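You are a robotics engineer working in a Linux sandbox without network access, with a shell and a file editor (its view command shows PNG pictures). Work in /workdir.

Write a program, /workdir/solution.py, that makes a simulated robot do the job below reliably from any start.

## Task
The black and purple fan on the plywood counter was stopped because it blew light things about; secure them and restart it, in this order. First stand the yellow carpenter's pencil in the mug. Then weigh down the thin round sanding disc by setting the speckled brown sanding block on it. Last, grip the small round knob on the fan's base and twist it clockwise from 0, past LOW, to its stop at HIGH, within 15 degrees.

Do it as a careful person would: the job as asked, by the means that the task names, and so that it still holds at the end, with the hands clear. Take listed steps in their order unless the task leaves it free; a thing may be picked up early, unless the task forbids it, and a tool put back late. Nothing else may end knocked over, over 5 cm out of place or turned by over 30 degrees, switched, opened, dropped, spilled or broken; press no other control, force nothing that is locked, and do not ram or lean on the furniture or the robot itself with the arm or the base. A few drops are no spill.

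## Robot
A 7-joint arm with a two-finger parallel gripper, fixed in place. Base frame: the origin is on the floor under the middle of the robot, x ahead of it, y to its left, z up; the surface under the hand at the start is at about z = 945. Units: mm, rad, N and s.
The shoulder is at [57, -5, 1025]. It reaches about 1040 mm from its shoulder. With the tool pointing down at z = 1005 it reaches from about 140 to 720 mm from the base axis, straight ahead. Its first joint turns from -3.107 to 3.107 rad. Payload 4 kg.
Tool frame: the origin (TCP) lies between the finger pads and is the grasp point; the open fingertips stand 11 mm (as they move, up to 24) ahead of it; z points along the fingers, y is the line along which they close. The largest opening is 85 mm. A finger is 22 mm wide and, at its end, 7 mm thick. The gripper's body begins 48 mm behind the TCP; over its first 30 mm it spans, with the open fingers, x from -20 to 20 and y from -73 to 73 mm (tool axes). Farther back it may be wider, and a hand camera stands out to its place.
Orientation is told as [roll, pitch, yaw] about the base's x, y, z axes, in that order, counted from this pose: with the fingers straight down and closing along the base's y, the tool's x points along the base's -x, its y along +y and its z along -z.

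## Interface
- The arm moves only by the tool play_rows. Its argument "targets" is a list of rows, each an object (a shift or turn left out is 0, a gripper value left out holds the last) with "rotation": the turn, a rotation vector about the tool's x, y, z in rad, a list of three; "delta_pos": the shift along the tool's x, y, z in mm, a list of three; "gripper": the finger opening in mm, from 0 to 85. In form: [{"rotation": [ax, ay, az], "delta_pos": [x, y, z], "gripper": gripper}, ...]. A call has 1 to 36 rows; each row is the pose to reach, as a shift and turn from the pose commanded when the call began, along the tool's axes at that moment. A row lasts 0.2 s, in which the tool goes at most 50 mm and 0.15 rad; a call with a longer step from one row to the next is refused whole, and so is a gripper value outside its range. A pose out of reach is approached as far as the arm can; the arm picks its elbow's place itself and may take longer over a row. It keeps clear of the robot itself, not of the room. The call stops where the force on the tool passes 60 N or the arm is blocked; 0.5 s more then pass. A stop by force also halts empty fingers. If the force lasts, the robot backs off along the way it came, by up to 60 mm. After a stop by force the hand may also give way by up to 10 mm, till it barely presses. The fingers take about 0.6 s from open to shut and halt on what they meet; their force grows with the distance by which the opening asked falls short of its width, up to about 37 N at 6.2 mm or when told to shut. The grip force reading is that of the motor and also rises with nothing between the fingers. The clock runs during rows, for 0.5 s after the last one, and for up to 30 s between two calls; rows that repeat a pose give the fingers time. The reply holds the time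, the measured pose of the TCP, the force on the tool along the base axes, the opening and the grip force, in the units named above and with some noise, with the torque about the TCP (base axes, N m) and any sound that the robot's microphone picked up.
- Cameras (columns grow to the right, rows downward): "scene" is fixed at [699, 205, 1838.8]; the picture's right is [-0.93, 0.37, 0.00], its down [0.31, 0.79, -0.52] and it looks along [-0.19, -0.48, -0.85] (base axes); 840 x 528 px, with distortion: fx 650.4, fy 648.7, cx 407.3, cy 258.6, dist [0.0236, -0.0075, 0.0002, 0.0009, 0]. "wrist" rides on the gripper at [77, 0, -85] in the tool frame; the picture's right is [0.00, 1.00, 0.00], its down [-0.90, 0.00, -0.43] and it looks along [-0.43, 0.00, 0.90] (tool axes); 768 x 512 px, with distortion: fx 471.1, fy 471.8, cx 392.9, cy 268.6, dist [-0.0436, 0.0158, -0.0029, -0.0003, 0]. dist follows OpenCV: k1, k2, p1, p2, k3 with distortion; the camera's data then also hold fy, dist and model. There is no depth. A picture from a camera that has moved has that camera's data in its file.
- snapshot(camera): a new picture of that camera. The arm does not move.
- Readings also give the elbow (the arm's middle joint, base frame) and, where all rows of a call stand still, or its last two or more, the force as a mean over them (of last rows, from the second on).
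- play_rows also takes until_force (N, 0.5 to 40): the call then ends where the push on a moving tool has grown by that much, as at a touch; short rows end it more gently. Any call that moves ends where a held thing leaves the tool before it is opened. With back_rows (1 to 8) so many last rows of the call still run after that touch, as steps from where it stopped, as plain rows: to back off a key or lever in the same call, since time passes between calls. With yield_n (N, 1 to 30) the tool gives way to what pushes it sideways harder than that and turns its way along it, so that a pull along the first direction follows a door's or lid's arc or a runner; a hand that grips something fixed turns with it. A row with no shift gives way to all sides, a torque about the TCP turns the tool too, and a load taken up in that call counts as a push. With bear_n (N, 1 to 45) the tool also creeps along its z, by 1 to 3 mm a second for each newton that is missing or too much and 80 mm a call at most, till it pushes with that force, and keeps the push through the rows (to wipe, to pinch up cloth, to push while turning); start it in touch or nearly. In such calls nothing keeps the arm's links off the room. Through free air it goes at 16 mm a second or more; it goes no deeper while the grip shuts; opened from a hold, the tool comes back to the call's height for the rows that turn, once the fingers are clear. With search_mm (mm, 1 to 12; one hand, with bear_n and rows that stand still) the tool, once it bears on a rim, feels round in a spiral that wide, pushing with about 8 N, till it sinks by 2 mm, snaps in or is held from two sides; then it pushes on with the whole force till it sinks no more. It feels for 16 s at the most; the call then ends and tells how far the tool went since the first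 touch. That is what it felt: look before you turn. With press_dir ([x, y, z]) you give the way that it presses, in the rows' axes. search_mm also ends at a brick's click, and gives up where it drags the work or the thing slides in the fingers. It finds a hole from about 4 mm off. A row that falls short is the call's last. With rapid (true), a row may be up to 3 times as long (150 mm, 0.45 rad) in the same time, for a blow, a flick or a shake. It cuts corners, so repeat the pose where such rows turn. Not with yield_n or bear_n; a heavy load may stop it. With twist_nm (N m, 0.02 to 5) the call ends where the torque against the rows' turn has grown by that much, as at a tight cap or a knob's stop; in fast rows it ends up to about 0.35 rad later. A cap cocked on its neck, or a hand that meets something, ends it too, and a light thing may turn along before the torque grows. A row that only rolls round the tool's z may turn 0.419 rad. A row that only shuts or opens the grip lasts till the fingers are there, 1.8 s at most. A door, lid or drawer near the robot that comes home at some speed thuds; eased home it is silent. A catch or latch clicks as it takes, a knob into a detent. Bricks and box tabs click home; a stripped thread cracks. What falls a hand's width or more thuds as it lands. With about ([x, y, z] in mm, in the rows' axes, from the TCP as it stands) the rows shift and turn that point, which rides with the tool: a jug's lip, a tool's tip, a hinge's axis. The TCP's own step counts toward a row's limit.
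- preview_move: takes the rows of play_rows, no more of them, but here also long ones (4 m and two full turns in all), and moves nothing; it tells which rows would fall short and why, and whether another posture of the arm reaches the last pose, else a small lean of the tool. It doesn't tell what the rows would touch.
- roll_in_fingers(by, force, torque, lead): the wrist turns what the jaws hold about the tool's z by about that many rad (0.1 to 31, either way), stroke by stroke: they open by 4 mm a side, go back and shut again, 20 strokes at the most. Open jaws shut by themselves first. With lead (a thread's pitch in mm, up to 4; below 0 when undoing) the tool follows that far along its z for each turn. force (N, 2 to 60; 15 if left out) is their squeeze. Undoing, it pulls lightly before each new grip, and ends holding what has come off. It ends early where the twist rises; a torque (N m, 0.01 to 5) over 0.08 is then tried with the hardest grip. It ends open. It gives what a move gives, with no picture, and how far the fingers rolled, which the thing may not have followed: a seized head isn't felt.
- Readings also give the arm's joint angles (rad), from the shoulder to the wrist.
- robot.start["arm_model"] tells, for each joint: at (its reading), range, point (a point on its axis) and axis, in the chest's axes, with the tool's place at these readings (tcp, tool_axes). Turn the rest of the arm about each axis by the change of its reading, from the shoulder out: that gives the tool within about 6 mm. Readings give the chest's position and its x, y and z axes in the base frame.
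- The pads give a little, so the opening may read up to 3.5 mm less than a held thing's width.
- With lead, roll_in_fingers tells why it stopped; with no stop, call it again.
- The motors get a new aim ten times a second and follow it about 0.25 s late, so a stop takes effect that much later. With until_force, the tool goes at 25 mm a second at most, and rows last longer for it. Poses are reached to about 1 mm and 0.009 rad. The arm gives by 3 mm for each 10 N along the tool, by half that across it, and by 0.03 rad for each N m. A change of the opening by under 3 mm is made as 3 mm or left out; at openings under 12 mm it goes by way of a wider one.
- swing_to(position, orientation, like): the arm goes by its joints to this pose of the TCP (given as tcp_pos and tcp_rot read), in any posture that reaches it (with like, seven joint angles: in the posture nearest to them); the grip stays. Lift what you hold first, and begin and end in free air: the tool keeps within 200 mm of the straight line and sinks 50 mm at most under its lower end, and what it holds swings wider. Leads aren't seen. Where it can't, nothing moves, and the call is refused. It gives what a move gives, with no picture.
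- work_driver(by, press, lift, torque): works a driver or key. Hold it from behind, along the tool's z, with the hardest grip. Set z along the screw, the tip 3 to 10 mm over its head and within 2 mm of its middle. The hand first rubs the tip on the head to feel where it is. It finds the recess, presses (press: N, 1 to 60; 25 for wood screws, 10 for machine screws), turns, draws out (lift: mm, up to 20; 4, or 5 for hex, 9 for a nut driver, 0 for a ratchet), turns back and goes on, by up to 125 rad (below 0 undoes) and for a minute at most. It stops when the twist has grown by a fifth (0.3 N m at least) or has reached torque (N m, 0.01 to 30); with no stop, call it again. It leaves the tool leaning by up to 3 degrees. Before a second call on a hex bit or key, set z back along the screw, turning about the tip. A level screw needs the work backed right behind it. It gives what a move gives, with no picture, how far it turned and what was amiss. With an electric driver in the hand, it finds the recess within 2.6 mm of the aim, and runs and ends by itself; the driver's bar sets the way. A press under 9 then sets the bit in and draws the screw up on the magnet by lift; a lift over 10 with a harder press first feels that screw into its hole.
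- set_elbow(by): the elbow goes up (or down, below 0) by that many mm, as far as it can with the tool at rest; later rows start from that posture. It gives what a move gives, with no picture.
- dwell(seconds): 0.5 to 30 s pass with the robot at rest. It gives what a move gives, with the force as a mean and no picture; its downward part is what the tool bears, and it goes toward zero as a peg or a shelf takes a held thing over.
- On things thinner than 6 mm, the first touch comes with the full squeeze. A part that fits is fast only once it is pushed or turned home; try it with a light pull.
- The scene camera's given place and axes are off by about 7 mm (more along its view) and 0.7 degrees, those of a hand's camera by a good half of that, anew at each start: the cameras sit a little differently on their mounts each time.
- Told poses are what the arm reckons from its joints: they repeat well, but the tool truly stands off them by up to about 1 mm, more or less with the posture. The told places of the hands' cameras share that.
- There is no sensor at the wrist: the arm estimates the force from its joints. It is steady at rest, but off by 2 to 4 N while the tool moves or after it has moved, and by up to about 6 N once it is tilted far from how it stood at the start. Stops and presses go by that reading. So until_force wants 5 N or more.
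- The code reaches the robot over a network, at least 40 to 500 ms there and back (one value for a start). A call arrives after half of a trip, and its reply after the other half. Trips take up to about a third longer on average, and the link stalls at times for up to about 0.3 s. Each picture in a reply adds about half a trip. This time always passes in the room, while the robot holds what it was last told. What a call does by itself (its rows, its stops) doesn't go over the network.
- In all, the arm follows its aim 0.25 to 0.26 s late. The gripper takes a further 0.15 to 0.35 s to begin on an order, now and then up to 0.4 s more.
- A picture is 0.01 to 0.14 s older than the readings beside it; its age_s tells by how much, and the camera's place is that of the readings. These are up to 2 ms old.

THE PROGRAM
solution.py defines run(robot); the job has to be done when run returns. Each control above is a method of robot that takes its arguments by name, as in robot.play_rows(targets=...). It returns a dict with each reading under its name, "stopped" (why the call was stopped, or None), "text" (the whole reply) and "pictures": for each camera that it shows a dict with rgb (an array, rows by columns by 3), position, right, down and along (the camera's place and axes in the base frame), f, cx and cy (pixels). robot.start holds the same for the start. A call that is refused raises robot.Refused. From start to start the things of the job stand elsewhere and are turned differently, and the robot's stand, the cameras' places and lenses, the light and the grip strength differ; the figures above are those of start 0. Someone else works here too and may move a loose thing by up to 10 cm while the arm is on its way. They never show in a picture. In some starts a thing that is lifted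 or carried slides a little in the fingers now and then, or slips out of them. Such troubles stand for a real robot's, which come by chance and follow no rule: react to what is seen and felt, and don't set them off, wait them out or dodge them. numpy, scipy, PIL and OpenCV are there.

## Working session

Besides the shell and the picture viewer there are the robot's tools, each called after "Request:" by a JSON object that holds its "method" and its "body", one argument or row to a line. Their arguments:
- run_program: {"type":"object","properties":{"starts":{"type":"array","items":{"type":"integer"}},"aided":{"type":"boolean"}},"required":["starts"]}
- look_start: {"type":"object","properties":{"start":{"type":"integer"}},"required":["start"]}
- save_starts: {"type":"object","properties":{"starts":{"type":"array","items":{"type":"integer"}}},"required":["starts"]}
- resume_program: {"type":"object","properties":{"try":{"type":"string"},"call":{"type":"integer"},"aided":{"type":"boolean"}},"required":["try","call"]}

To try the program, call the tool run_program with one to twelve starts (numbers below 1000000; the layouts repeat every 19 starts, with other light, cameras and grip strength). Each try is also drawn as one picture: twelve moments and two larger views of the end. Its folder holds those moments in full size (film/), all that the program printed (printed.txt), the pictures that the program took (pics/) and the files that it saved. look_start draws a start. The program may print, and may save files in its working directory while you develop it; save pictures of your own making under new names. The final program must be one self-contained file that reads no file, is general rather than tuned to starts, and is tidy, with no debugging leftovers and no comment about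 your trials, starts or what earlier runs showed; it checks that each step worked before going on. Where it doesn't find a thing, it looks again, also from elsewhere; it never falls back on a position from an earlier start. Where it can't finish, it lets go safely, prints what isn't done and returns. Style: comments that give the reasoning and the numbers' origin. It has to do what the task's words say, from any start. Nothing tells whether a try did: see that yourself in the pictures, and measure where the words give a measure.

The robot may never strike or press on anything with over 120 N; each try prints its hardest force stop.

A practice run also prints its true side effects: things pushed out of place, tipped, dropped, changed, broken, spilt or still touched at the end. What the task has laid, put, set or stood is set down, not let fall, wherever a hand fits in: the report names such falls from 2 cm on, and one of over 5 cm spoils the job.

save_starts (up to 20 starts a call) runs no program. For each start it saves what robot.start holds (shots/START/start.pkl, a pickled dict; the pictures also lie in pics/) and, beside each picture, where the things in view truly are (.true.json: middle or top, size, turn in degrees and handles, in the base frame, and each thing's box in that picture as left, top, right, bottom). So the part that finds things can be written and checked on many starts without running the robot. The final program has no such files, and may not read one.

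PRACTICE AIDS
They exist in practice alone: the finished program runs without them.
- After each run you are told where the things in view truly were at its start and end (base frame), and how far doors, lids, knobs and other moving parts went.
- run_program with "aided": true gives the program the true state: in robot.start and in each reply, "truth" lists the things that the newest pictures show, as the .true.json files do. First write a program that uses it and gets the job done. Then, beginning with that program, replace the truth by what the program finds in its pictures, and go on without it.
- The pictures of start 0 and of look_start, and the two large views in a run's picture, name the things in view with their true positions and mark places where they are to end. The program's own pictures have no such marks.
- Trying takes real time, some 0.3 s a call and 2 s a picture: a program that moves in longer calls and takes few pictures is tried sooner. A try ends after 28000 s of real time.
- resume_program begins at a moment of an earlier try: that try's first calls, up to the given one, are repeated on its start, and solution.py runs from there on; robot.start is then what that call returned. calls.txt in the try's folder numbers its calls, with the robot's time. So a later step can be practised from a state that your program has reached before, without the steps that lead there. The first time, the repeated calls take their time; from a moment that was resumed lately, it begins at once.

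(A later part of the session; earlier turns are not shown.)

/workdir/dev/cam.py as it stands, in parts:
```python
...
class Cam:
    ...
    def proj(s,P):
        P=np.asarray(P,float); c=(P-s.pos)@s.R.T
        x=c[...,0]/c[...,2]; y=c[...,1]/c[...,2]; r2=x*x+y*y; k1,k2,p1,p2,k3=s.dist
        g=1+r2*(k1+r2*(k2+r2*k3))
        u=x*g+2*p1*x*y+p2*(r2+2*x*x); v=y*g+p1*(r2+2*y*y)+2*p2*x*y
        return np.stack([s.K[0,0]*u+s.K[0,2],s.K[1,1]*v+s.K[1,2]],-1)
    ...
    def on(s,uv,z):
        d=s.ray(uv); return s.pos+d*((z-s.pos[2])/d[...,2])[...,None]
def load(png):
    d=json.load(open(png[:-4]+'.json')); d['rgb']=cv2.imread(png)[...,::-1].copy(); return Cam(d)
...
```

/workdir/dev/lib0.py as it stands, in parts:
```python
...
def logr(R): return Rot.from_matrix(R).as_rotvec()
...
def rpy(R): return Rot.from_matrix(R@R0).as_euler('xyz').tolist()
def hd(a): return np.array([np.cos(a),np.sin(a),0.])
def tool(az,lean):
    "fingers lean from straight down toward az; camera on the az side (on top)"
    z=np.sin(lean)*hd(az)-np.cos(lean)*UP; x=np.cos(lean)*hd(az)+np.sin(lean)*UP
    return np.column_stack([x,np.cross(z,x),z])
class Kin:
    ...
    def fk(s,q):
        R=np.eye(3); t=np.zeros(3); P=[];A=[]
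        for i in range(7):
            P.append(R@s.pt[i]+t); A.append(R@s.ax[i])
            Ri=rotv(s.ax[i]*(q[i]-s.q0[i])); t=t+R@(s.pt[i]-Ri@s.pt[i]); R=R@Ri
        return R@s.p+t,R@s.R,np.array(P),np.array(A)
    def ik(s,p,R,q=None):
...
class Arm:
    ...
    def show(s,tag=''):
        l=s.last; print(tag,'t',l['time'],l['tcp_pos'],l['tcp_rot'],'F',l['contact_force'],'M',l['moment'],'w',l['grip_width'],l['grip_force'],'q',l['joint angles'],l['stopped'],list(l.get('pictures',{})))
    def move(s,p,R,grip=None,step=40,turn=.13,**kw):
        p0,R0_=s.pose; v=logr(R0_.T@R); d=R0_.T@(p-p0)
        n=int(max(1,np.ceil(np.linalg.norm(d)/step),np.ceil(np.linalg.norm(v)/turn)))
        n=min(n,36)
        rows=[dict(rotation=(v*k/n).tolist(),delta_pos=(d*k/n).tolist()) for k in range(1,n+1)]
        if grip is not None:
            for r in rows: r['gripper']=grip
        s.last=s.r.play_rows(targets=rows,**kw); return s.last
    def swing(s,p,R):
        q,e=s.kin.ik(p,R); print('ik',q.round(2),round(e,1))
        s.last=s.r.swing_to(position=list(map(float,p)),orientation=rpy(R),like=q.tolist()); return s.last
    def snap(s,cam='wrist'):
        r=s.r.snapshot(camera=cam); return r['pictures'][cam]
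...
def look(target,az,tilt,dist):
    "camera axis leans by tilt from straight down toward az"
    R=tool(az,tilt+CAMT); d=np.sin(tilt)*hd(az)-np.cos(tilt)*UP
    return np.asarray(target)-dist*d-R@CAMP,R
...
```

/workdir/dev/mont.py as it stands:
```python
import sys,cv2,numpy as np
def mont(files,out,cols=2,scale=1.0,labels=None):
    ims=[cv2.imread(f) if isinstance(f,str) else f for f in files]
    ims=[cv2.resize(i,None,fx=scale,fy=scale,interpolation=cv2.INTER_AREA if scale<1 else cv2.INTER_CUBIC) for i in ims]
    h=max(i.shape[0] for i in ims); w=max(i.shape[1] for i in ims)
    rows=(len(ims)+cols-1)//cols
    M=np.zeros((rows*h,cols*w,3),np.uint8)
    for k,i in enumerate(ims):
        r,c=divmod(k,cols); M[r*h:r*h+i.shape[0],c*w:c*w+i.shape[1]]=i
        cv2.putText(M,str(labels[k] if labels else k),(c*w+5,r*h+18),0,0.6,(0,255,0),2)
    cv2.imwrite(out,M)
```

Request:
{"method": "run_program", "body": {
  "starts": [8]
}}

```text
start 8: the program ran to its end; ended at 30 s after 25 calls; force stops 0; side effects: none; picture: runs/004_start8/film.png
truly, at the start (base frame, mm): carpenter pencil middle [326.0, -318.0, 948.0], turned -68.0 degrees; mug middle [392.0, -107.0, 992.0], turned -71.0 degrees; sanding block middle [456.0, -326.0, 960.0], turned 46.0 degrees; spare sanding disc middle [601.0, -208.0, 946.0], turned -174.0 degrees; jobsite fan speed dial middle [555.0, -562.0, 995.0], turned to 0.0 degrees (shut 0.0, open 120.0)
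truly, at the end (base frame, mm): carpenter pencil middle [326.0, -318.0, 948.0], turned -68.0 degrees; mug middle [392.0, -107.0, 992.0], turned -71.0 degrees; sanding block middle [456.0, -326.0, 960.0], turned 46.0 degrees; spare sanding disc middle [601.0, -208.0, 946.0], turned -174.0 degrees; jobsite fan speed dial middle [555.0, -562.0, 995.0], turned to 0.0 degrees (shut 0.0, open 120.0); mixing pail middle [1073.0, -120.0, 1028.0], turned 160.0 degrees; dustpan middle [1020.0, 157.0, 970.0], turned 172.0 degrees; stir stick middle [1108.0, -133.0, 1068.0], turned -20.0 degrees
truly, parts that move: jobsite fan speed dial turns from 0 (shut) to 120 (open) degrees: 0 at the start, 0 to 0 on the way, 0 at the end
ik [-0.14  0.33  0.    1.28 -0.3   0.88 -0.77] 0.0
 t 11.7 [700.4, -18.4, 1174.1] [-0.679, 0.208, 2.042] F [-1.6, 1.1, 0.3] M [-0.02, -0.09, -0.09] w 85.3 0.1 q [-0.136, 0.326, 0.007, 1.286, -0.305, 0.88, -0.768] None []
 t 13.6 [700.2, -17.7, 1174.5] [-0.677, 0.202, 2.037] F [-0.9, 0.5, 0.4] M [0.2, 0.12, -0.25] w 85.3 0.1 q [-0.134, 0.326, 0.009, 1.285, -0.305, 0.883, -0.775] None []
cam in tool [ 77.25322229   0.71564889 -83.6031548 ]
 t 16.4 [701.0, -18.6, 1174.2] [-0.677, 0.21, 2.044] F [-1.1, 0.0, -0.2] M [0.3, -0.01, -0.01] w 14.9 0.0 q [-0.138, 0.328, 0.007, 1.285, -0.305, 0.881, -0.764] None []
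cam in tool [ 76.72950435   0.31792298 -83.42794548]
 t 21.1 [700.9, -18.5, 1173.9] [-0.259, -0.663, 0.623] F [-2.2, -0.6, 0.5] M [0.34, 0.05, 0.08] w 14.9 0.1 q [0.065, 0.33, 0.307, 1.293, -0.463, 0.913, -2.244] None []
cam in tool [ 77.14859916  -0.13026254 -83.4238376 ]
 t 23.9 [700.7, -18.1, 1174.1] [-0.258, -0.663, 0.633] F [-2.9, 0.6, 0.2] M [0.04, -0.34, -0.1] w 39.7 0.0 q [0.059, 0.33, 0.302, 1.293, -0.468, 0.916, -2.232] None []
cam in tool [ 7.70787384e+01  4.64560393e-02 -8.33921215e+01]
 t 26.7 [700.6, -18.6, 1174.9] [-0.267, -0.658, 0.637] F [-3.2, 0.0, 0.4] M [0.08, -0.23, -0.08] w 61.6 0.1 q [0.066, 0.33, 0.307, 1.29, -0.456, 0.916, -2.239] None []
cam in tool [ 77.05986544  -0.17978303 -83.44977421]
 t 29.4 [700.8, -18.9, 1174.9] [-0.258, -0.663, 0.627] F [-1.9, 0.3, 0.7] M [0.21, -0.11, 0.04] w 85.3 0.1 q [0.063, 0.33, 0.307, 1.292, -0.463, 0.915, -2.243] None []
cam in tool [ 77.28121623   0.15125892 -83.45208649]
```

```bash
cd /workdir; python3 - <<'E'
import sys,glob,pickle; sys.path.insert(0,'/workdir/dev')
from cam import *
from mont import mont
L=pickle.load(open('runs/004_start8/hand.pkl','rb'))
ims=[]
for k in [0,1,2,5]:
    s,w,p,R,g=L[k]; c=Cam(s); ax=0 if k<2 else 1
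    a,z=np.meshgrid(np.arange(-120,130,.5),np.arange(-340,50,.5))
    P=p+a[...,None]*R[:,ax]+z[...,None]*R[:,2]
    uv=c.proj(P).astype(np.float32)
    im=cv2.remap(c.rgb[...,::-1],uv[...,0],uv[...,1],cv2.INTER_CUBIC); im=(255*(im/255.)**.6).astype(np.uint8).copy()
    for v in range(-100,130,50): cv2.line(im,((v+120)*2,0),((v+120)*2,780),(0,255,0),1); cv2.putText(im,str(v),((v+120)*2+2,770),0,.45,(0,0,255),1)
    for v in range(-300,50,50): cv2.line(im,(0,(v+340)*2),(500,(v+340)*2),(0,255,0),1); cv2.putText(im,str(v),(2,(v+340)*2-2),0,.45,(0,0,255),1)
    ims.append(im); print(R.T@(c.pos-p))
mont(ims,'dev/m1.png',4,1)
E
```

```text
[  -1.70550759 -520.42765129 -100.50373635]
[   2.79996527 -520.66048007 -100.36361239]
[-520.86468269    3.71285899 -100.49794527]
[-520.58823474    2.979505    -99.18519245]
```

View /workdir/dev/m1.png

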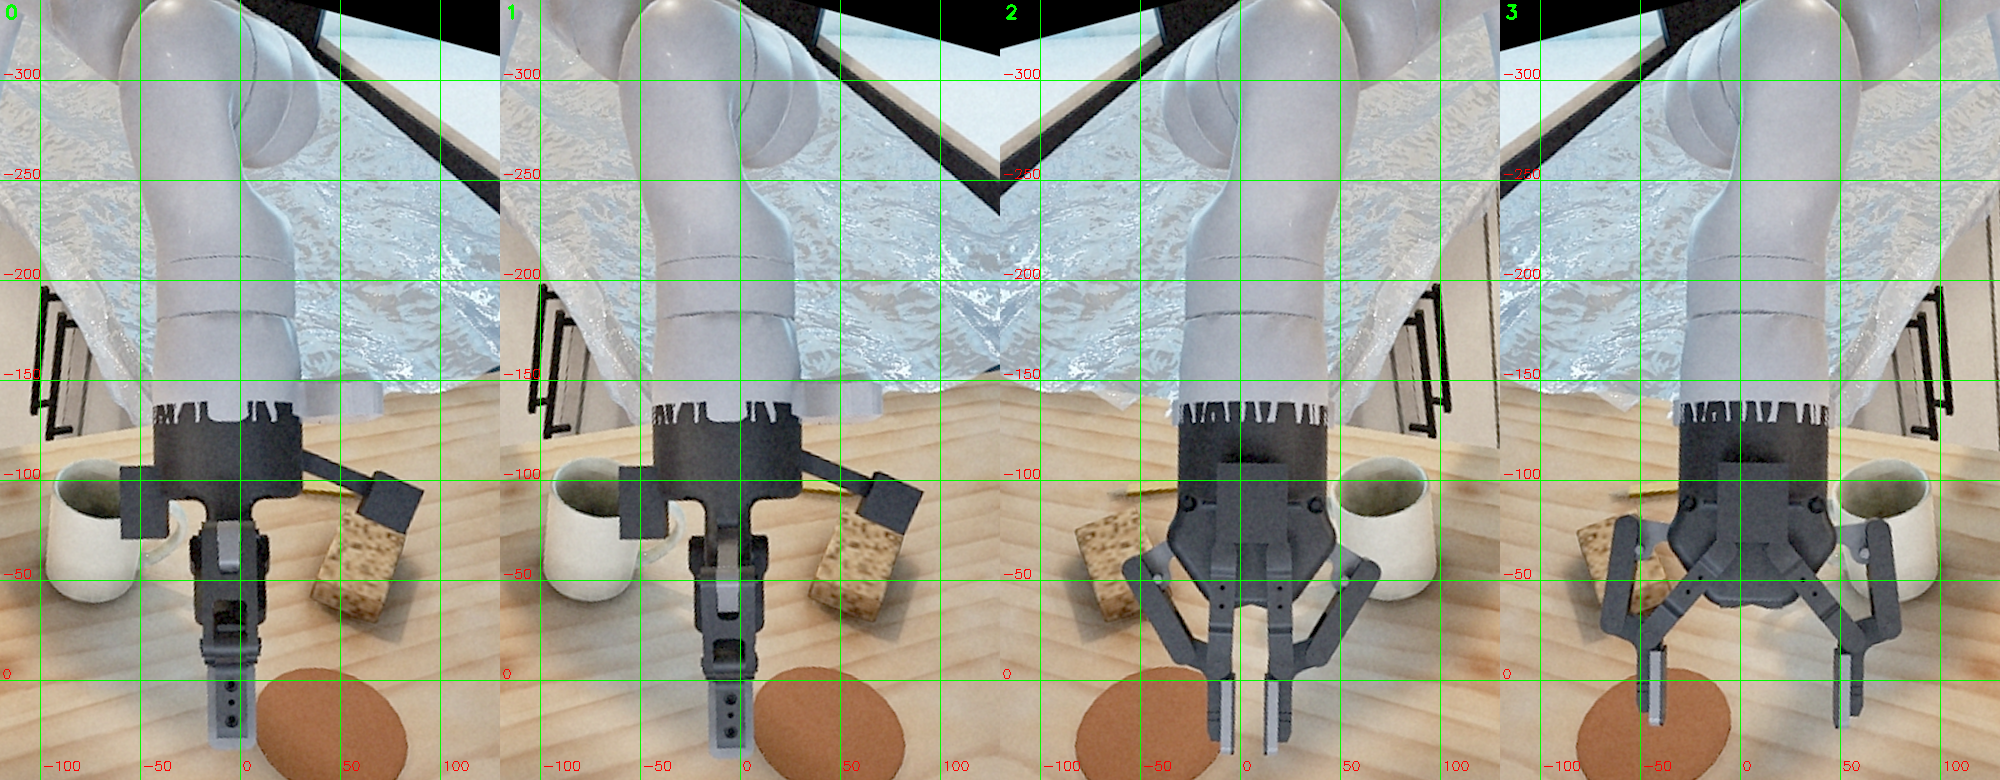

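```bash
cd /workdir; cat > dev/ex3.py <<'E'
def run(robot):
    a=Arm(robot)
    k=np.array([552,-512,999.]); fa=np.radians(-28); lean=np.radians(74)
    def P(d,back=0):
        R=tool(fa+np.radians(d),lean); return k-(12+back)*R[:,2],R
    def now():
        r=robot.snapshot(camera='wrist'); print('   knob',[o['now'] for o in r['truth'] if 'dial' in o['name']])
    p,R=a.pose; az0=np.arctan2(p[1],p[0]-60)
    a.swing(np.array([60,0,1250.])+350*hd(az0),tool(az0,0)); a.show()
    p,R=P(22,60); a.swing(p+[0,0,60],R); a.show()
    a.move(*P(22,60),grip=42); a.show(); now()
    a.move(*P(22,0),step=10); a.show(); now()
    def arc(d0,d1,**kw):
        p0,R0_=a.pose; n=int(abs(d1-d0)/3)+1; rows=[]
        for d in np.linspace(d0,d1,n+1)[1:]:
            p,R=P(d); rows.append(dict(rotation=logr(R0_.T@R).tolist(),delta_pos=(R0_.T@(p-p0)).tolist()))
        a.last=robot.play_rows(targets=rows,**kw); a.show(f'arc {d1}'); 
        t=a.last['text'].split('\n'); print('    ',[l for l in t if not l.startswith(('time','tcp','contact','moment','grip','joint a','elbow','chest'))])
    def grip(g):
        a.last=robot.play_rows(targets=[dict(gripper=g)]*3); a.show(f'grip {g}')
    for s in range(3):
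        grip(0); 
        for d in (22,11,0,-11):
            arc(d,d-11,twist_nm=0.4); now()
            if a.last['stopped']: break
        if a.last['stopped']: break
        grip(42); now()
        arc(-22,22)
    grip(42); now()
    print(robot.dwell(seconds=3)['text']); now(); a.snap('scene')
E
cat dev/lib0.py dev/ex3.py > solution.py
```

```text
(no output)
```

Request:
{"method": "run_program", "body": {
  "starts": [13],
  "aided": true
}}

```text
start 13: the program ran to its end; ended at 74 s after 47 calls; force stops 0; side effects: fan is still touched; picture: runs/005_start13/film.png
truly, at the start (base frame, mm): carpenter pencil middle [372.0, -313.0, 948.0], turned -119.0 degrees; mug middle [496.0, 40.0, 992.0], turned -65.0 degrees; sanding block middle [599.0, -186.0, 960.0], turned -64.0 degrees; spare sanding disc middle [753.0, -167.0, 946.0], turned 38.0 degrees; jobsite fan speed dial middle [552.0, -512.0, 995.0], turned to 0.0 degrees (shut 0.0, open 120.0)
truly, at the end (base frame, mm): carpenter pencil middle [372.0, -313.0, 948.0], turned -119.0 degrees; mug middle [496.0, 40.0, 992.0], turned -65.0 degrees; sanding block middle [599.0, -186.0, 960.0], turned -64.0 degrees; spare sanding disc middle [753.0, -167.0, 946.0], turned 38.0 degrees; jobsite fan speed dial middle [558.0, -517.0, 995.0], turned to 108.0 degrees (shut 0.0, open 120.0); jobsite fan middle [611.0, -544.0, 1083.0], turned -117.0 degrees; battery pack middle [666.0, -568.0, 1005.0], turned -117.0 degrees; jobsite fan head middle [616.0, -546.0, 1197.0], turned to 27.2 degrees (shut -20.0, open 60.0); jobsite fan rotor middle [609.0, -543.0, 1201.0], turned to 166733.7 degrees (shut 0.0, open 360.0); rolled drop cloth middle [779.0, -828.0, 942.0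], its own corners [[1280.0, -849.0, 944.0], [288.0, -850.0, 934.0], [286.0, -794.0, 923.0], [1271.0, -816.0, 923.0]], 16% lying open
truly, parts that move: jobsite fan speed dial turns from 0 (shut) to 120 (open) degrees: 0 at the start, 0 to 108 on the way, 108 at the end; jobsite fan rotor turns from 0 (shut) to 360 (open) degrees: 0 at the start, 0 to 166734 on the way, 166734 at the end; jobsite fan head turns from -20 (shut) to 60 (open) degrees: 27 at the start, 27 to 27.2 on the way, 27.2 at the end; jobsite fan battery release catch turns from 0 (shut) to 14 (open) degrees: -0 at the start, -0 to -0 on the way, -0 at the end
0.6, -513.7, 1009.9] [0.046, 1.302, 3.075] F [0.6, 1.9, -2.1] M [-0.1, -0.44, -0.22] w 42.0 0.1 q [-0.845, 0.855, 0.609, 1.614, -1.962, 1.405, 2.271] None []
     ["joints allow a turn about the tool's z of: [5.411, -1.396]"]
grip 0 t 54.0 [540.0, -514.6, 1009.7] [0.049, 1.302, 3.075] F [0.6, -0.9, -1.8] M [-0.09, -0.42, -0.2] w 27.6 37.2 q [-0.845, 0.855, 0.609, 1.614, -1.962, 1.403, 2.271] None []
arc 11 t 55.6 [540.8, -511.4, 1009.5] [0.049, 1.307, 2.887] F [2.9, -5.0, 5.4] M [-0.36, -0.45, -0.21] w 27.6 36.8 q [-0.74, 0.785, 0.618, 1.801, -2.149, 1.257, 2.358] None []
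     ["joints allow a turn about the tool's z of: [6.283, -1.745]"]
   knob [75.3]
arc 0 t 57.5 [542.0, -508.5, 1009.7] [0.029, 1.304, 2.679] F [2.3, -5.1, 11.6] M [-0.73, -0.77, -0.25] w 27.6 36.9 q [-0.606, 0.735, 0.637, 1.93, -2.382, 1.103, 2.429] None []
     ["joints allow a turn about the tool's z of: [6.283, -2.094]"]
   knob [86.1]
arc -11 t 59.3 [543.8, -505.6, 1009.4] [-0.014, 1.309, 2.447] F [2.7, -5.9, 18.8] M [-0.82, -0.7, -0.15] w 27.6 36.5 q [-0.436, 0.723, 0.681, 2.007, -2.677, 0.967, 2.496] None []
     ["joints allow a turn about the tool's z of: [6.283, -2.443]"]
   knob [97.0]
arc -22 t 61.2 [546.0, -503.3, 1009.5] [-0.039, 1.303, 2.239] F [2.6, -4.5, 28.0] M [-0.8, -0.85, -0.16] w 27.6 37.2 q [-0.216, 0.757, 0.806, 2.018, -2.957, 0.805, 2.499] None []
     ["joints allow a turn about the tool's z of: [5.76, -2.967]"]
   knob [107.5]
grip 42 t 63.3 [547.7, -497.4, 996.7] [-0.005, 1.276, 2.276] F [3.0, -1.3, 15.1] M [-0.6, -0.57, 0.2] w 42.4 0.1 q [-0.209, 0.766, 0.799, 2.021, -2.95, 0.787, 2.499] None []
   knob [107.9]
arc 22 t 67.4 [533.6, -511.2, 996.5] [-0.025, 1.276, 3.007] F [-3.6, 2.5, 8.4] M [-0.21, -0.54, -0.43] w 42.8 0.5 q [-0.829, 0.873, 0.648, 1.628, -1.957, 1.426, 2.255] None []
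     ["joints allow a turn about the tool's z of: [5.411, -0.873]"]
grip 42 t 68.8 [533.6, -511.2, 996.5] [-0.026, 1.276, 3.006] F [-3.6, 2.4, 8.7] M [-0.22, -0.54, -0.41] w 42.8 0.5 q [-0.829, 0.874, 0.648, 1.627, -1.958, 1.426, 2.255] None []
   knob [107.9]
time: 72.8
tcp_pos: [533.7, -511.2, 996.5]
tcp_rot: [-0.026, 1.276, 3.006]
contact_force: [-3.5, 2.4, 8.7]
mean force: [-3.52, 2.4, 8.66]
moment: [-0.23, -0.54, -0.41]
grip_width: 42.8
grip_force: 1.2
joint angles: [-0.831, 0.874, 0.648, 1.627, -1.957, 1.428, 2.255]
elbow: [275.0, -244.1, 1292.0]
chest position: [-0.2, 0.2, 1024.8]
chest axes: [[1.0, 0.0, 0.0003], [0.0, 1.0, -0.0002], [-0.0003, 0.0002, 1.0]]
   knob [107.9]
```

```bash
cd /workdir; grep -v "joints allow" runs/005_start13/printed.txt | head -36 | cut -c1-210; python3 -c "
import sys,glob; sys.path.insert(0,'dev')
from mont import *
f=sorted(glob.glob('runs/005_start13/pics/*wrist.png'))
ims=[(255*(cv2.imread(x)/255.)**.65).astype(np.uint8) for x in [f[1],f[2],f[3],f[6],f[7],f[-1]]]
mont(ims,'dev/m1.png',3,0.8)
"
```

```text
ik [-0.18  0.14  0.    1.05 -0.    1.96  0.  ] 0.0
 t 9.3 [405.4, -61.2, 1250.0] [0.003, 0.0, 2.967] F [0.0, -1.8, -0.6] M [0.24, 0.05, 0.01] w 85.2 0.0 q [-0.169, 0.141, 0.009, 1.044, 0.002, 1.957, 0.003] None []
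ik [-1.31  0.63 -0.    1.63 -1.58  1.12  2.21] 0.0
 t 16.6 [483.4, -505.4, 1078.7] [-0.011, 1.292, 3.028] F [1.4, 1.1, -3.2] M [-0.18, -0.65, -0.15] w 85.2 0.0 q [-1.299, 0.634, 0.017, 1.627, -1.581, 1.126, 2.206] None []
 t 18.2 [483.2, -504.4, 1019.1] [0.0, 1.29, 3.039] F [1.7, 2.7, -2.2] M [-0.15, -0.5, -0.41] w 42.0 0.0 q [-1.306, 0.73, 0.009, 1.679, -1.649, 1.126, 2.374] None []
   knob [0.0]
 t 20.7 [537.6, -514.6, 1002.7] [0.012, 1.29, 3.037] F [-3.2, -3.0, -1.4] M [-0.12, -0.6, -0.24] w 42.8 2.5 q [-1.216, 0.794, -0.012, 1.604, -1.728, 1.035, 2.377] None []
   knob [-0.0]
grip 0 t 22.8 [537.9, -514.8, 1003.0] [0.028, 1.29, 3.047] F [-2.8, -3.5, -1.9] M [-0.13, -0.67, -0.26] w 27.6 36.4 q [-1.215, 0.792, -0.012, 1.607, -1.735, 1.031, 2.386] None []
arc 11 t 24.4 [541.8, -507.1, 1002.8] [0.021, 1.297, 2.873] F [-1.6, -1.1, -1.0] M [-0.34, -0.57, -0.1] w 27.6 36.4 q [-1.168, 0.726, -0.047, 1.782, -2.021, 0.906, 2.578] None []
   knob [8.1]
arc 0 t 26.3 [543.1, -504.2, 1002.8] [0.01, 1.291, 2.672] F [-0.7, 1.3, 0.7] M [-0.45, -0.48, -0.04] w 27.6 37.3 q [-1.038, 0.67, -0.005, 1.915, -2.395, 0.841, 2.765] None []
   knob [18.9]
arc -11 t 28.2 [545.0, -501.7, 1002.8] [-0.007, 1.287, 2.459] F [-1.1, 4.8, 0.7] M [-0.59, -0.49, 0.2] w 27.6 37.4 q [-0.761, 0.639, 0.192, 1.997, -2.782, 0.824, 2.845] None []
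   knob [30.3]
arc -22 t 30.1 [546.5, -500.4, 1003.0] [-0.042, 1.29, 2.236] F [1.5, 8.7, 1.4] M [-0.39, -0.75, 0.12] w 27.6 36.9 q [-0.326, 0.703, 0.62, 2.018, -3.04, 0.777, 2.677] None []
   knob [41.3]
grip 42 t 32.6 [546.5, -500.4, 1003.0] [-0.042, 1.29, 2.236] F [0.7, 1.4, -2.9] M [-0.43, -0.59, 0.02] w 42.0 0.1 q [-0.323, 0.703, 0.623, 2.018, -3.04, 0.777, 2.674] None []
   knob [41.3]
arc 22 t 36.7 [536.7, -516.1, 999.8] [-0.002, 1.286, 3.018] F [0.4, 2.1, -1.4] M [-0.15, -0.35, -0.25] w 42.0 0.0 q [-0.908, 0.84, 0.503, 1.618, -1.916, 1.33, 2.293] None []
grip 0 t 38.5 [538.7, -512.6, 1000.3] [-0.009, 1.288, 3.024] F [-1.9, 9.5, -0.2] M [-0.2, -0.39, -0.13] w 28.0 37.4 q [-0.909, 0.841, 0.499, 1.613, -1.908, 1.34, 2.29] None []
arc 11 t 40.0 [539.1, -509.5, 1000.3] [-0.007, 1.288, 2.834] F [-2.2, 7.5, -2.3] M [-0.12, -0.48, -0.01] w 28.0 36.8 q [-0.813, 0.768, 0.503, 1.798, -2.11, 1.189, 2.388] None []
   knob [31.7]
arc 0 t 41.9 [541.2, -507.5, 1000.1] [-0.003, 1.29, 2.646] F [-3.0, 4.8, -5.0] M [-0.13, -0.51, -0.04] w 28.0 37.0 q [-0.682, 0.717, 0.517, 1.93, -2.379, 1.049, 2.489] None []
   knob [43.0]
arc -11 t 43.8 [542.8, -504.7, 1000.5] [0.0, 1.284, 2.463] F [-1.2, 4.9, -6.8] M [-0.2, -0.54, -0.24] w 28.0 37.1 q [-0.515, 0.695, 0.56, 2.004, -2.684, 0.915, 2.578] None []
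   knob [53.7]
arc -22 t 45.7 [545.3, -502.3, 1000.2] [0.002, 1.288, 2.271] F [-0.2, 3.8, -10.0] M [-0.18, -0.4, 0.09] w 28.0 36.9 q [-0.264, 0.737, 0.716, 2.018, -3.011, 0.782, 2.601] None []
   knob [64.9]
grip 42 t 48.2 [545.3, -502.3, 1000.2] [0.0, 1.288, 2.271] F [-0.2, 0.4, -2.6] M [-0.35, -0.56, 0.04] w 42.0 0.0 q [-0.264, 0.737, 0.717, 2.018, -3.009, 0.782, 2.597] None []
   knob [64.8]
arc 22 t 52.3 [540.6, -513.7, 1009.9] [0.046, 1.302, 3.075] F [0.6, 1.9, -2.1] M [-0.1, -0.44, -0.22] w 42.0 0.1 q [-0.845, 0.855, 0.609, 1.614, -1.962, 1.405, 2.271] None []
grip 0 t 54.0 [540.0, -514.6, 1009.7] [0.049, 1.302, 3.075] F [0.6, -0.9, -1.8] M [-0.09, -0.42, -0.2] w 27.6 37.2 q [-0.845, 0.855, 0.609, 1.614, -1.962, 1.403, 2.271] None []
arc 11 t 55.6 [540.8, -511.4, 1009.5] [0.049, 1.307, 2.887] F [2.9, -5.0, 5.4] M [-0.36, -0.45, -0.21] w 27.6 36.8 q [-0.74, 0.785, 0.618, 1.801, -2.149, 1.257, 2.358] None []
   knob [75.3]
arc 0 t 57.5 [542.0, -508.5, 1009.7] [0.029, 1.304, 2.679] F [2.3, -5.1, 11.6] M [-0.73, -0.77, -0.25] w 27.6 36.9 q [-0.606, 0.735, 0.637, 1.93, -2.382, 1.103, 2.429] None []
```

View /workdir/dev/m1.png

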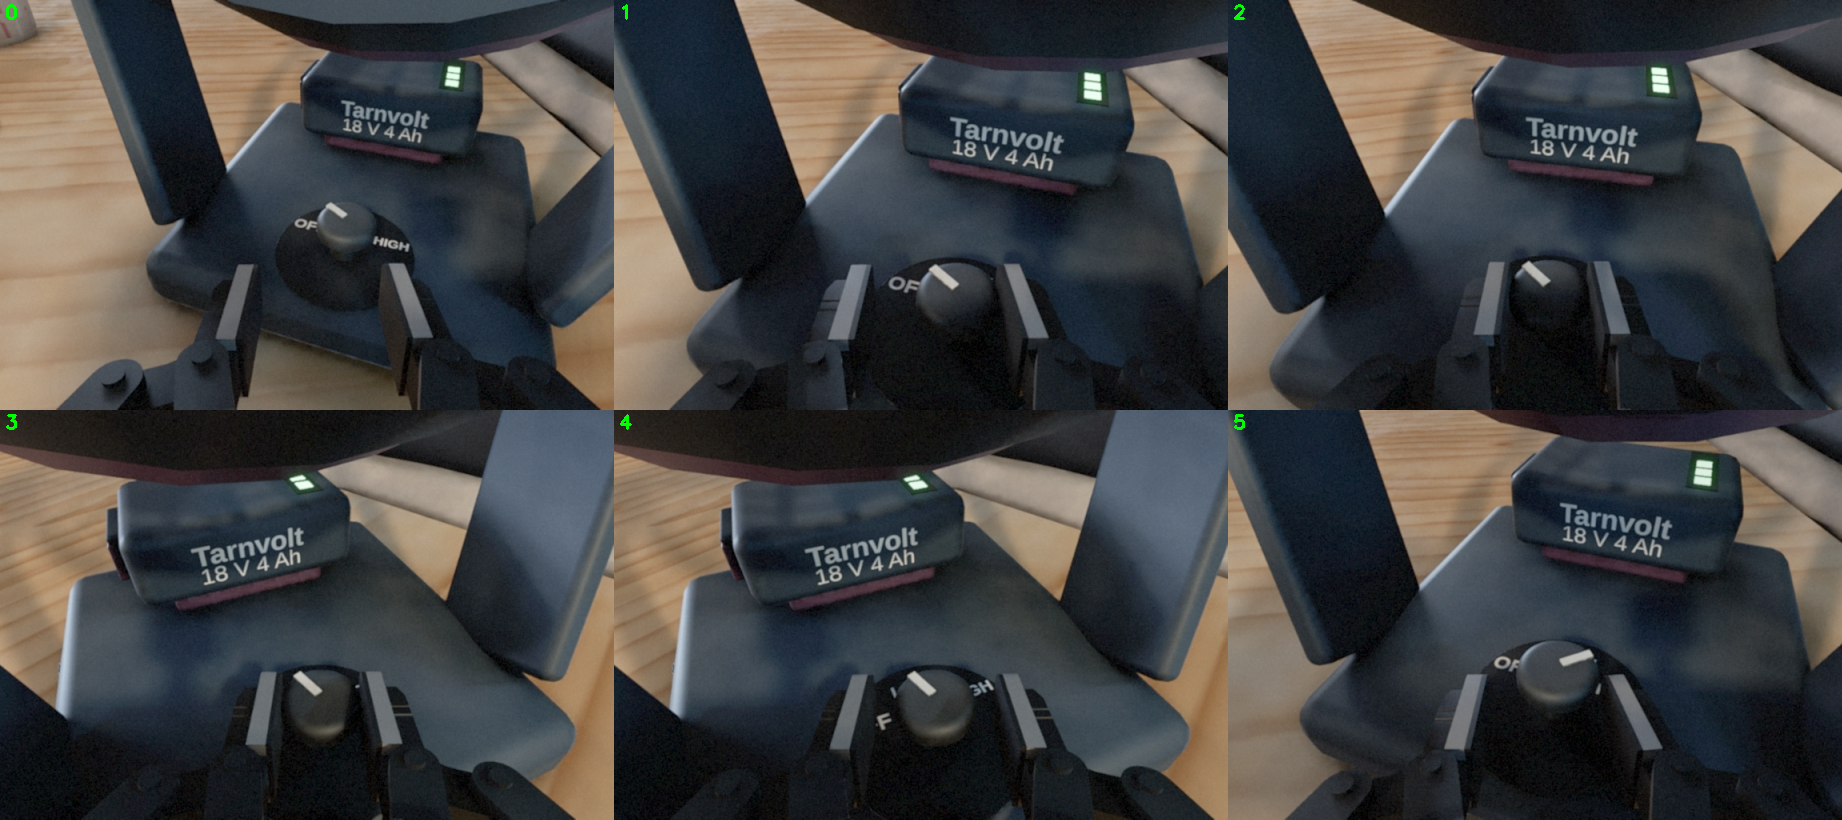

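```bash
cd /workdir; python3 - <<'E'
import sys,glob,pickle; sys.path.insert(0,'/workdir/dev')
from cam import *
from lib0 import *
f=sorted(glob.glob('runs/005_start13/pics/*wrist.png')); print(f[:4])
c=load(f[1]); print(c.on(np.array([345,258])/.8,980), c.on(np.array([346,222])/.8,1004),c.proj(np.array([552,-512,1000.]))*.8)
st=pickle.load(open('shots/13/start.pkl','rb')); k=Kin(st)
q0=np.array([-0.169, 0.141, 0.009, 1.044, 0.002, 1.957, 0.003]); q1=np.array([-1.299, 0.634, 0.017, 1.627, -1.581, 1.126, 2.206])
az=np.radians(-28); F=np.array([[np.cos(az),np.sin(az),0],[-np.sin(az),np.cos(az),0],[0,0,1]])
for t in np.linspace(0,1,11):
    p,R,P,A=k.fk(q0+(q1-q0)*t); print(round(t,1),(F@(p+11*R[:,2]-[552,-512,0])).round(),(F@(p+R@[90,0,-90]-[552,-512,0])).round())
E
ls runs/005_start13/film; cat runs/005_start13/calls.txt | head -8
```

```text
['runs/005_start13/pics/000_wrist.png', 'runs/005_start13/pics/006_wrist.png', 'runs/005_start13/pics/008_wrist.png', 'runs/005_start13/pics/012_wrist.png']
[ 542.66723942 -525.19233899  980.        ] [ 542.2113713  -524.17793251 1004.        ] [315.88251134 215.87546363]
0.0 [-341.  329. 1239.] [-256.  357. 1340.]
0.1 [-319.  342. 1207.] [-233.  369. 1308.]
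0.2 [-293.  352. 1182.] [-209.  371. 1287.]
0.3 [-263.  355. 1163.] [-185.  361. 1274.]
0.4 [-227.  349. 1150.] [-160.  338. 1267.]
0.5 [-186.  329. 1141.] [-135.  300. 1263.]
0.6 [-143.  294. 1135.] [-114.  248. 1259.]
0.7 [-102.  240. 1128.] [ -99.  184. 1252.]
0.8 [ -70.  167. 1118.] [ -94.  110. 1238.]
0.9 [ -52.   78. 1101.] [-101.   31. 1218.]
1.0 [ -54.  -22. 1075.] [-120.  -50. 1190.]
00_0s.png
01_9s.png
02_17s.png
03_28s.png
04_37s.png
05_42s.png
06_48s.png
07_54s.png
08_59s.png
09_73s.png
10_73s.png
11_74s.png
1 9.3 s swing_to
2 16.6 s swing_to
3 18.2 s play_rows
4 18.5 s snapshot
5 20.7 s play_rows
6 21.0 s snapshot
7 22.8 s play_rows
8 24.4 s play_rows
```

View /workdir/runs/005_start13/film.png

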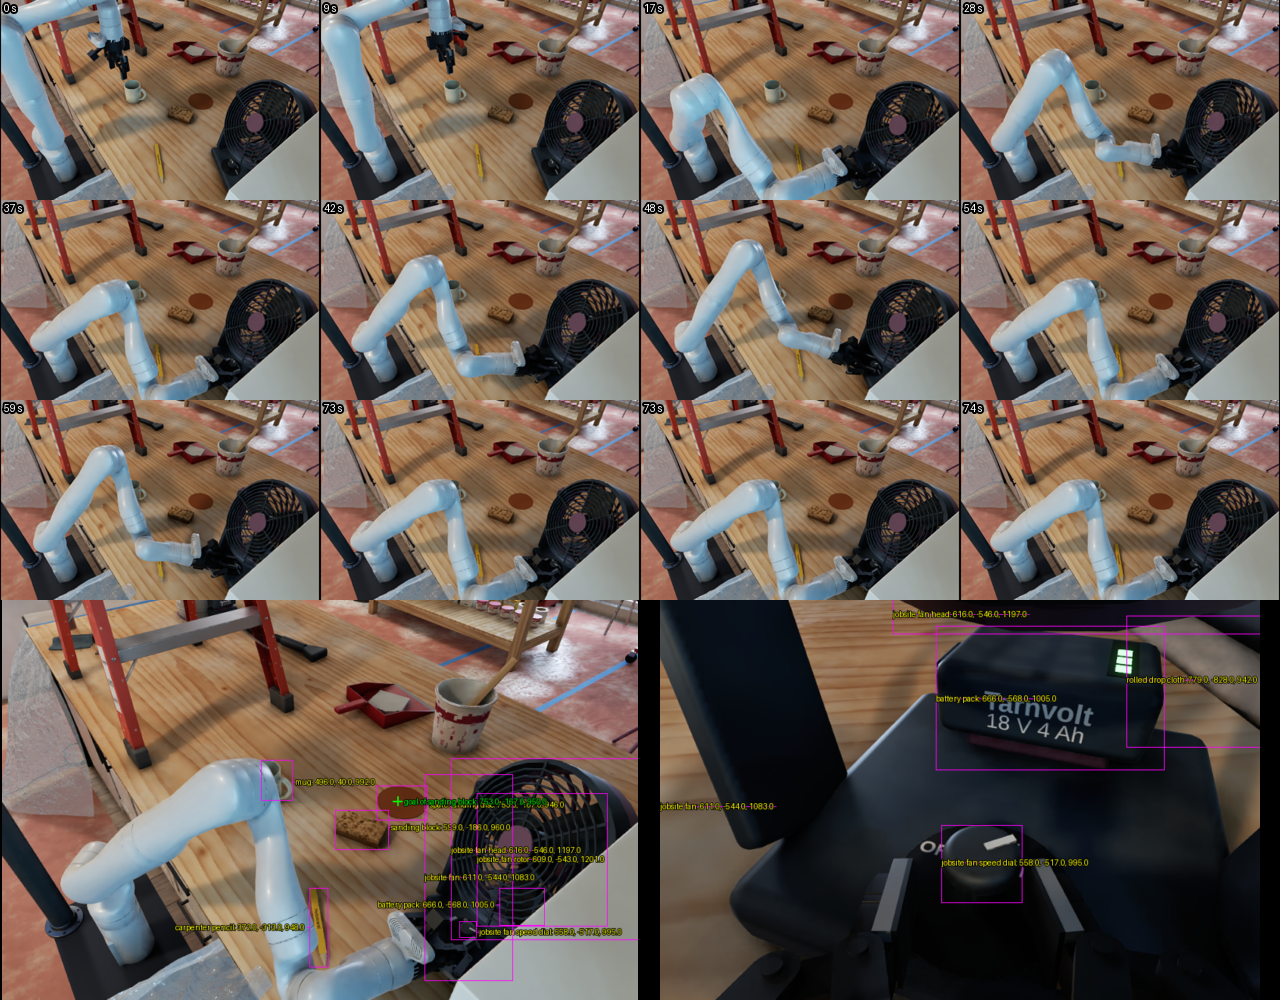

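Request:
{"method": "save_starts", "body": {
  "starts": [19,20,21,22,23,24,25,26,27,28,29,30,31,32,33,34,35,36,37]
}}

```text
shots/19: start.pkl, pics/000_scene.true.json, pics/000_wrist.true.json
shots/20: start.pkl, pics/000_scene.true.json, pics/000_wrist.true.json
shots/21: start.pkl, pics/000_scene.true.json, pics/000_wrist.true.json
shots/22: start.pkl, pics/000_scene.true.json, pics/000_wrist.true.json
shots/23: start.pkl, pics/000_scene.true.json, pics/000_wrist.true.json
shots/24: start.pkl, pics/000_scene.true.json, pics/000_wrist.true.json
shots/25: start.pkl, pics/000_scene.true.json, pics/000_wrist.true.json
shots/26: start.pkl, pics/000_scene.true.json, pics/000_wrist.true.json
shots/27: start.pkl, pics/000_scene.true.json, pics/000_wrist.true.json
shots/28: start.pkl, pics/000_scene.true.json, pics/000_wrist.true.json
shots/29: start.pkl, pics/000_scene.true.json, pics/000_wrist.true.json
shots/30: start.pkl, pics/000_scene.true.json, pics/000_wrist.true.json
shots/31: start.pkl, pics/000_scene.true.json, pics/000_wrist.true.json
shots/32: start.pkl, pics/000_scene.true.json, pics/000_wrist.true.json
shots/33: start.pkl, pics/000_scene.true.json, pics/000_wrist.true.json
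shots/34: start.pkl, pics/000_scene.true.json, pics/000_wrist.true.json
shots/35: start.pkl, pics/000_scene.true.json, pics/000_wrist.true.json
shots/36: start.pkl, pics/000_scene.true.json, pics/000_wrist.true.json
shots/37: start.pkl, pics/000_scene.true.json, pics/000_wrist.true.json
```

Request:
{"method": "save_starts", "body": {
  "starts": [38,39,40,41,42,43,44,45,46,47,48,49,50,51,52,53,54,55,56]
}}

```text
shots/38: start.pkl, pics/000_scene.true.json, pics/000_wrist.true.json
shots/39: start.pkl, pics/000_scene.true.json, pics/000_wrist.true.json
shots/40: start.pkl, pics/000_scene.true.json, pics/000_wrist.true.json
shots/41: start.pkl, pics/000_scene.true.json, pics/000_wrist.true.json
shots/42: start.pkl, pics/000_scene.true.json, pics/000_wrist.true.json
shots/43: start.pkl, pics/000_scene.true.json, pics/000_wrist.true.json
shots/44: start.pkl, pics/000_scene.true.json, pics/000_wrist.true.json
shots/45: start.pkl, pics/000_scene.true.json, pics/000_wrist.true.json
shots/46: start.pkl, pics/000_scene.true.json, pics/000_wrist.true.json
shots/47: start.pkl, pics/000_scene.true.json, pics/000_wrist.true.json
shots/48: start.pkl, pics/000_scene.true.json, pics/000_wrist.true.json
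shots/49: start.pkl, pics/000_scene.true.json, pics/000_wrist.true.json
shots/50: start.pkl, pics/000_scene.true.json, pics/000_wrist.true.json
shots/51: start.pkl, pics/000_scene.true.json, pics/000_wrist.true.json
shots/52: start.pkl, pics/000_scene.true.json, pics/000_wrist.true.json
shots/53: start.pkl, pics/000_scene.true.json, pics/000_wrist.true.json
shots/54: start.pkl, pics/000_scene.true.json, pics/000_wrist.true.json
shots/55: start.pkl, pics/000_scene.true.json, pics/000_wrist.true.json
shots/56: start.pkl, pics/000_scene.true.json, pics/000_wrist.true.json
```

```bash
cd /workdir; cat > dev/ex4.py <<'E'
def run(robot):
    a=Arm(robot); T={o['name'].split()[-1]:o for o in robot.start['truth']}; log=[]
    k=np.array(T['dial']['centre']); azk=np.arctan2(k[1],k[0]-60)
    def sw(p,R):
        q,e=a.kin.ik(p,R)
        try: a.last=robot.swing_to(position=list(map(float,p)),orientation=rpy(R),like=q.tolist())
        except robot.Refused as x: print('refused',str(x)[:150],q.round(2),e); return False
        return True
    def snap(tag):
        r=robot.snapshot(camera='wrist'); log.append(dict(tag=tag,pic=r['pictures']['wrist'],truth=r['truth'],pose=a.pose,w=a.last['grip_width']))
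    p,R=a.pose; az0=np.arctan2(p[1],p[0]-60)
    sw(np.array([60,0,1250.])+350*hd(az0),tool(az0,0))
    for n in ('mug','block'):
        c=np.array(T[n]['centre']); az=np.arctan2(c[1],c[0]-60); D=np.hypot(c[0]-60,c[1])
        tilt=np.clip((D-560)/500,-.3,.6)
        if sw(*look(c,az,tilt,400)): snap(n)
    if sw(*look(k+[0,0,80],azk,.75,500)): snap('fan')
    pickle.dump(log,open('log.pkl','wb'))
E
cat dev/lib0.py dev/ex4.py > solution.py
```

```text
(no output)
```

Request:
{"method": "run_program", "body": {
  "starts": [0,1,2],
  "aided": true
}}

```text
start 0: the program ran to its end; ended at 17 s after 7 calls; force stops 0; side effects: none; picture: runs/008_start0/film.png
truly, at the start (base frame, mm): carpenter pencil middle [614.0, -264.0, 948.0], turned -11.0 degrees; mug middle [628.0, -141.0, 992.0], turned -81.0 degrees; sanding block middle [472.0, -258.0, 960.0], turned 69.0 degrees; spare sanding disc middle [740.0, -127.0, 946.0], turned -180.0 degrees; jobsite fan speed dial middle [747.0, -539.0, 995.0], turned to 0.0 degrees (shut 0.0, open 120.0)
truly, at the end (base frame, mm): carpenter pencil middle [614.0, -264.0, 948.0], turned -11.0 degrees; mug middle [628.0, -141.0, 992.0], turned -81.0 degrees; sanding block middle [472.0, -258.0, 960.0], turned 69.0 degrees; spare sanding disc middle [740.0, -127.0, 946.0], turned -180.0 degrees; jobsite fan speed dial middle [747.0, -539.0, 995.0], turned to 0.0 degrees (shut 0.0, open 120.0); jobsite fan rotor middle [798.0, -566.0, 1201.0], turned to 0.0 degrees (shut 0.0, open 360.0); jobsite fan head middle [805.0, -570.0, 1197.0], turned to 27.0 degrees (shut -20.0, open 60.0)
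truly, parts that move: jobsite fan speed dial turns from 0 (shut) to 120 (open) degrees: 0 at the start, 0 to 0 on the way, 0 at the end; jobsite fan rotor turns from 0 (shut) to 360 (open) degrees: 0 at the start, 0 to 0 on the way, 0 at the end; jobsite fan head turns from -20 (shut) to 60 (open) degrees: 27 at the start, 27 to 27 on the way, 27 at the end

start 1: the program ran to its end; ended at 15 s after 6 calls; force stops 0; side effects: none; picture: runs/008_start1/film.png
truly, at the start (base frame, mm): carpenter pencil middle [441.0, -262.0, 948.0], turned -86.0 degrees; mug middle [520.0, 58.0, 992.0], turned -60.0 degrees; sanding block middle [515.0, -274.0, 960.0], turned -94.0 degrees; spare sanding disc middle [550.0, -139.0, 946.0], turned 177.0 degrees; jobsite fan speed dial middle [601.0, -512.0, 995.0], turned to 0.0 degrees (shut 0.0, open 120.0)
truly, at the end (base frame, mm): carpenter pencil middle [441.0, -262.0, 948.0], turned -86.0 degrees; mug middle [520.0, 58.0, 992.0], turned -60.0 degrees; sanding block middle [515.0, -274.0, 960.0], turned -94.0 degrees; spare sanding disc middle [550.0, -139.0, 946.0], turned 177.0 degrees; jobsite fan speed dial middle [601.0, -512.0, 995.0], turned to 0.0 degrees (shut 0.0, open 120.0); jobsite fan rotor middle [652.0, -539.0, 1201.0], turned to 0.0 degrees (shut 0.0, open 360.0); jobsite fan head middle [659.0, -543.0, 1197.0], turned to 27.0 degrees (shut -20.0, open 60.0); jobsite fan middle [654.0, -540.0, 1083.0], turned -118.0 degrees; jobsite fan battery release catch middle [735.0, -516.0, 1008.0], turned to -0.0 degrees (shut 0.0, open 14.0); battery pack middle [708.0, -566.0, 1005.0], turned -118.0 degrees
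truly, parts that move: jobsite fan speed dial turns from 0 (shut) to 120 (open) degrees: 0 at the start, 0 to 0 on the way, 0 at the end; jobsite fan rotor turns from 0 (shut) to 360 (open) degrees: 0 at the start, 0 to 0 on the way, 0 at the end; jobsite fan head turns from -20 (shut) to 60 (open) degrees: 27 at the start, 27 to 27 on the way, 27 at the end; jobsite fan battery release catch turns from 0 (shut) to 14 (open) degrees: -0 at the start, -0 to -0 on the way, -0 at the end
refused it found no way there; nothing moved [-0.77 -0.35  0.    1.82 -0.01  0.48  0.02] 0.0017825576838077096

start 2: the program ran to its end; ended at 17 s after 7 calls; force stops 0; side effects: none; picture: runs/008_start2/film.png
truly, at the start (base frame, mm): carpenter pencil middle [387.0, -260.0, 948.0], turned 110.0 degrees; mug middle [396.0, 113.0, 992.0], turned -151.0 degrees; sanding block middle [640.0, -267.0, 960.0], turned 103.0 degrees; spare sanding disc middle [662.0, -33.0, 946.0], turned 98.0 degrees; jobsite fan speed dial middle [654.0, -512.0, 995.0], turned to 0.0 degrees (shut 0.0, open 120.0)
truly, at the end (base frame, mm): carpenter pencil middle [387.0, -260.0, 948.0], turned 110.0 degrees; mug middle [396.0, 113.0, 992.0], turned -151.0 degrees; sanding block middle [640.0, -267.0, 960.0], turned 103.0 degrees; spare sanding disc middle [662.0, -33.0, 946.0], turned 98.0 degrees; jobsite fan speed dial middle [654.0, -512.0, 995.0], turned to 0.0 degrees (shut 0.0, open 120.0); jobsite fan rotor middle [705.0, -539.0, 1201.0], turned to 0.0 degrees (shut 0.0, open 360.0); jobsite fan head middle [712.0, -543.0, 1197.0], turned to 27.0 degrees (shut -20.0, open 60.0)
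truly, parts that move: jobsite fan speed dial turns from 0 (shut) to 120 (open) degrees: 0 at the start, 0 to 0 on the way, 0 at the end; jobsite fan rotor turns from 0 (shut) to 360 (open) degrees: 0 at the start, 0 to 0 on the way, 0 at the end; jobsite fan head turns from -20 (shut) to 60 (open) degrees: 27 at the start, 27 to 27 on the way, 27 at the end; jobsite fan battery release catch turns from 0 (shut) to 14 (open) degrees: -0 at the start, -0 to -0 on the way, -0 at the end
```

```bash
cd /workdir; cat > dev/feat0.py <<'E'
import sys,glob,pickle,json; sys.path.insert(0,'/workdir/dev')
from cam import *
from mont import mont
def feats(rgb):
    L=np.log(cv2.GaussianBlur(rgb.astype(np.float32),(0,0),1.0)+6)
    return np.dstack([L[...,1],L[...,0]-L[...,1],L[...,2]-L[...,1]])
def hd(a): return np.array([np.cos(a),np.sin(a),0.])
if __name__=='__main__':
  S={}
  for i in range(57):
    c=load(f'shots/{i}/pics/000_scene.png'); T={o['name'].split()[-1]:o for o in json.load(open(f'shots/{i}/pics/000_scene.true.json'))['things']}
    F=feats(c.rgb)
    def box(n,f=.25):
        b=T[n]['box']; w,h=b[2]-b[0],b[3]-b[1]; return F[int(b[1]+h*(.5-f)):int(b[3]-h*(.5-f))+1,int(b[0]+w*(.5-f)):int(b[2]-w*(.5-f))+1].reshape(-1,3)
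    cen=np.mean([T[n]['centre'] for n in ('pencil','mug','block','disc')],0); cen[2]=945
    g=np.mgrid[-150:151:10,-150:151:10].reshape(2,-1).T; uv=c.proj(cen+np.c_[g,np.zeros(len(g))]).astype(int); uv=uv[(uv[:,1]<528)]
    W=F[uv[:,1],uv[:,0]]; w=np.median(W,0)
    p=box('pencil',.15); p=p[np.argsort(p[:,2]+p[:,1])[:max(3,len(p)//5)]]
    b=T['mug']['box']; m=F[int(b[1]+.65*(b[3]-b[1])):int(b[1]+.85*(b[3]-b[1])),(b[0]+b[2])//2-4:(b[0]+b[2])//2+4].reshape(-1,3)
    for n,v in dict(wood=w,woodsd=1.48*np.median(abs(W-w),0),disc=np.median(box('disc'),0)-w,block=np.median(box('block',.2),0)-w,pencil=np.median(p,0)-w,mug=np.median(m,0)-w).items(): S.setdefault(n,[]).append(v)
  for n,v in S.items(): print(n,np.min(v,0).round(2),np.median(v,0).round(2),np.max(v,0).round(2))
  ims=[]
  L=pickle.load(open('runs/008_start0/log.pkl','rb'))
  for rgb in [L[0]['pic']['rgb'],load('shots/26/pics/000_scene.png').rgb[:512,:768],load('shots/48/pics/000_scene.png').rgb[:512,:768]]:
    F=feats(rgb); ims+=[rgb[...,::-1]]+[cv2.cvtColor(np.clip(x,0,255).astype(np.uint8),cv2.COLOR_GRAY2BGR) for x in (60+200*F[...,1],190+150*F[...,2])]
  mont(ims,'dev/m1.png',3,.75)
E
python3 dev/feat0.py
```

```text
wood [ 4.44  0.12 -0.32] [ 4.73  0.19 -0.26] [ 4.98  0.25 -0.2 ]
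woodsd [0.13 0.07 0.08] [0.26 0.09 0.12] [0.4  0.13 0.15]
disc [-1.17  0.37 -0.57] [-0.9   0.48 -0.43] [-0.61  0.56 -0.23]
block [-0.58  0.02 -0.25] [-0.25  0.09 -0.17] [ 0.11  0.15 -0.1 ]
pencil [-0.6  -0.09 -0.98] [ 0.09  0.02 -0.57] [ 0.35  0.17 -0.14]
mug [ 0.03 -0.3   0.02] [ 0.38 -0.15  0.16] [ 0.55 -0.02  0.22]
```

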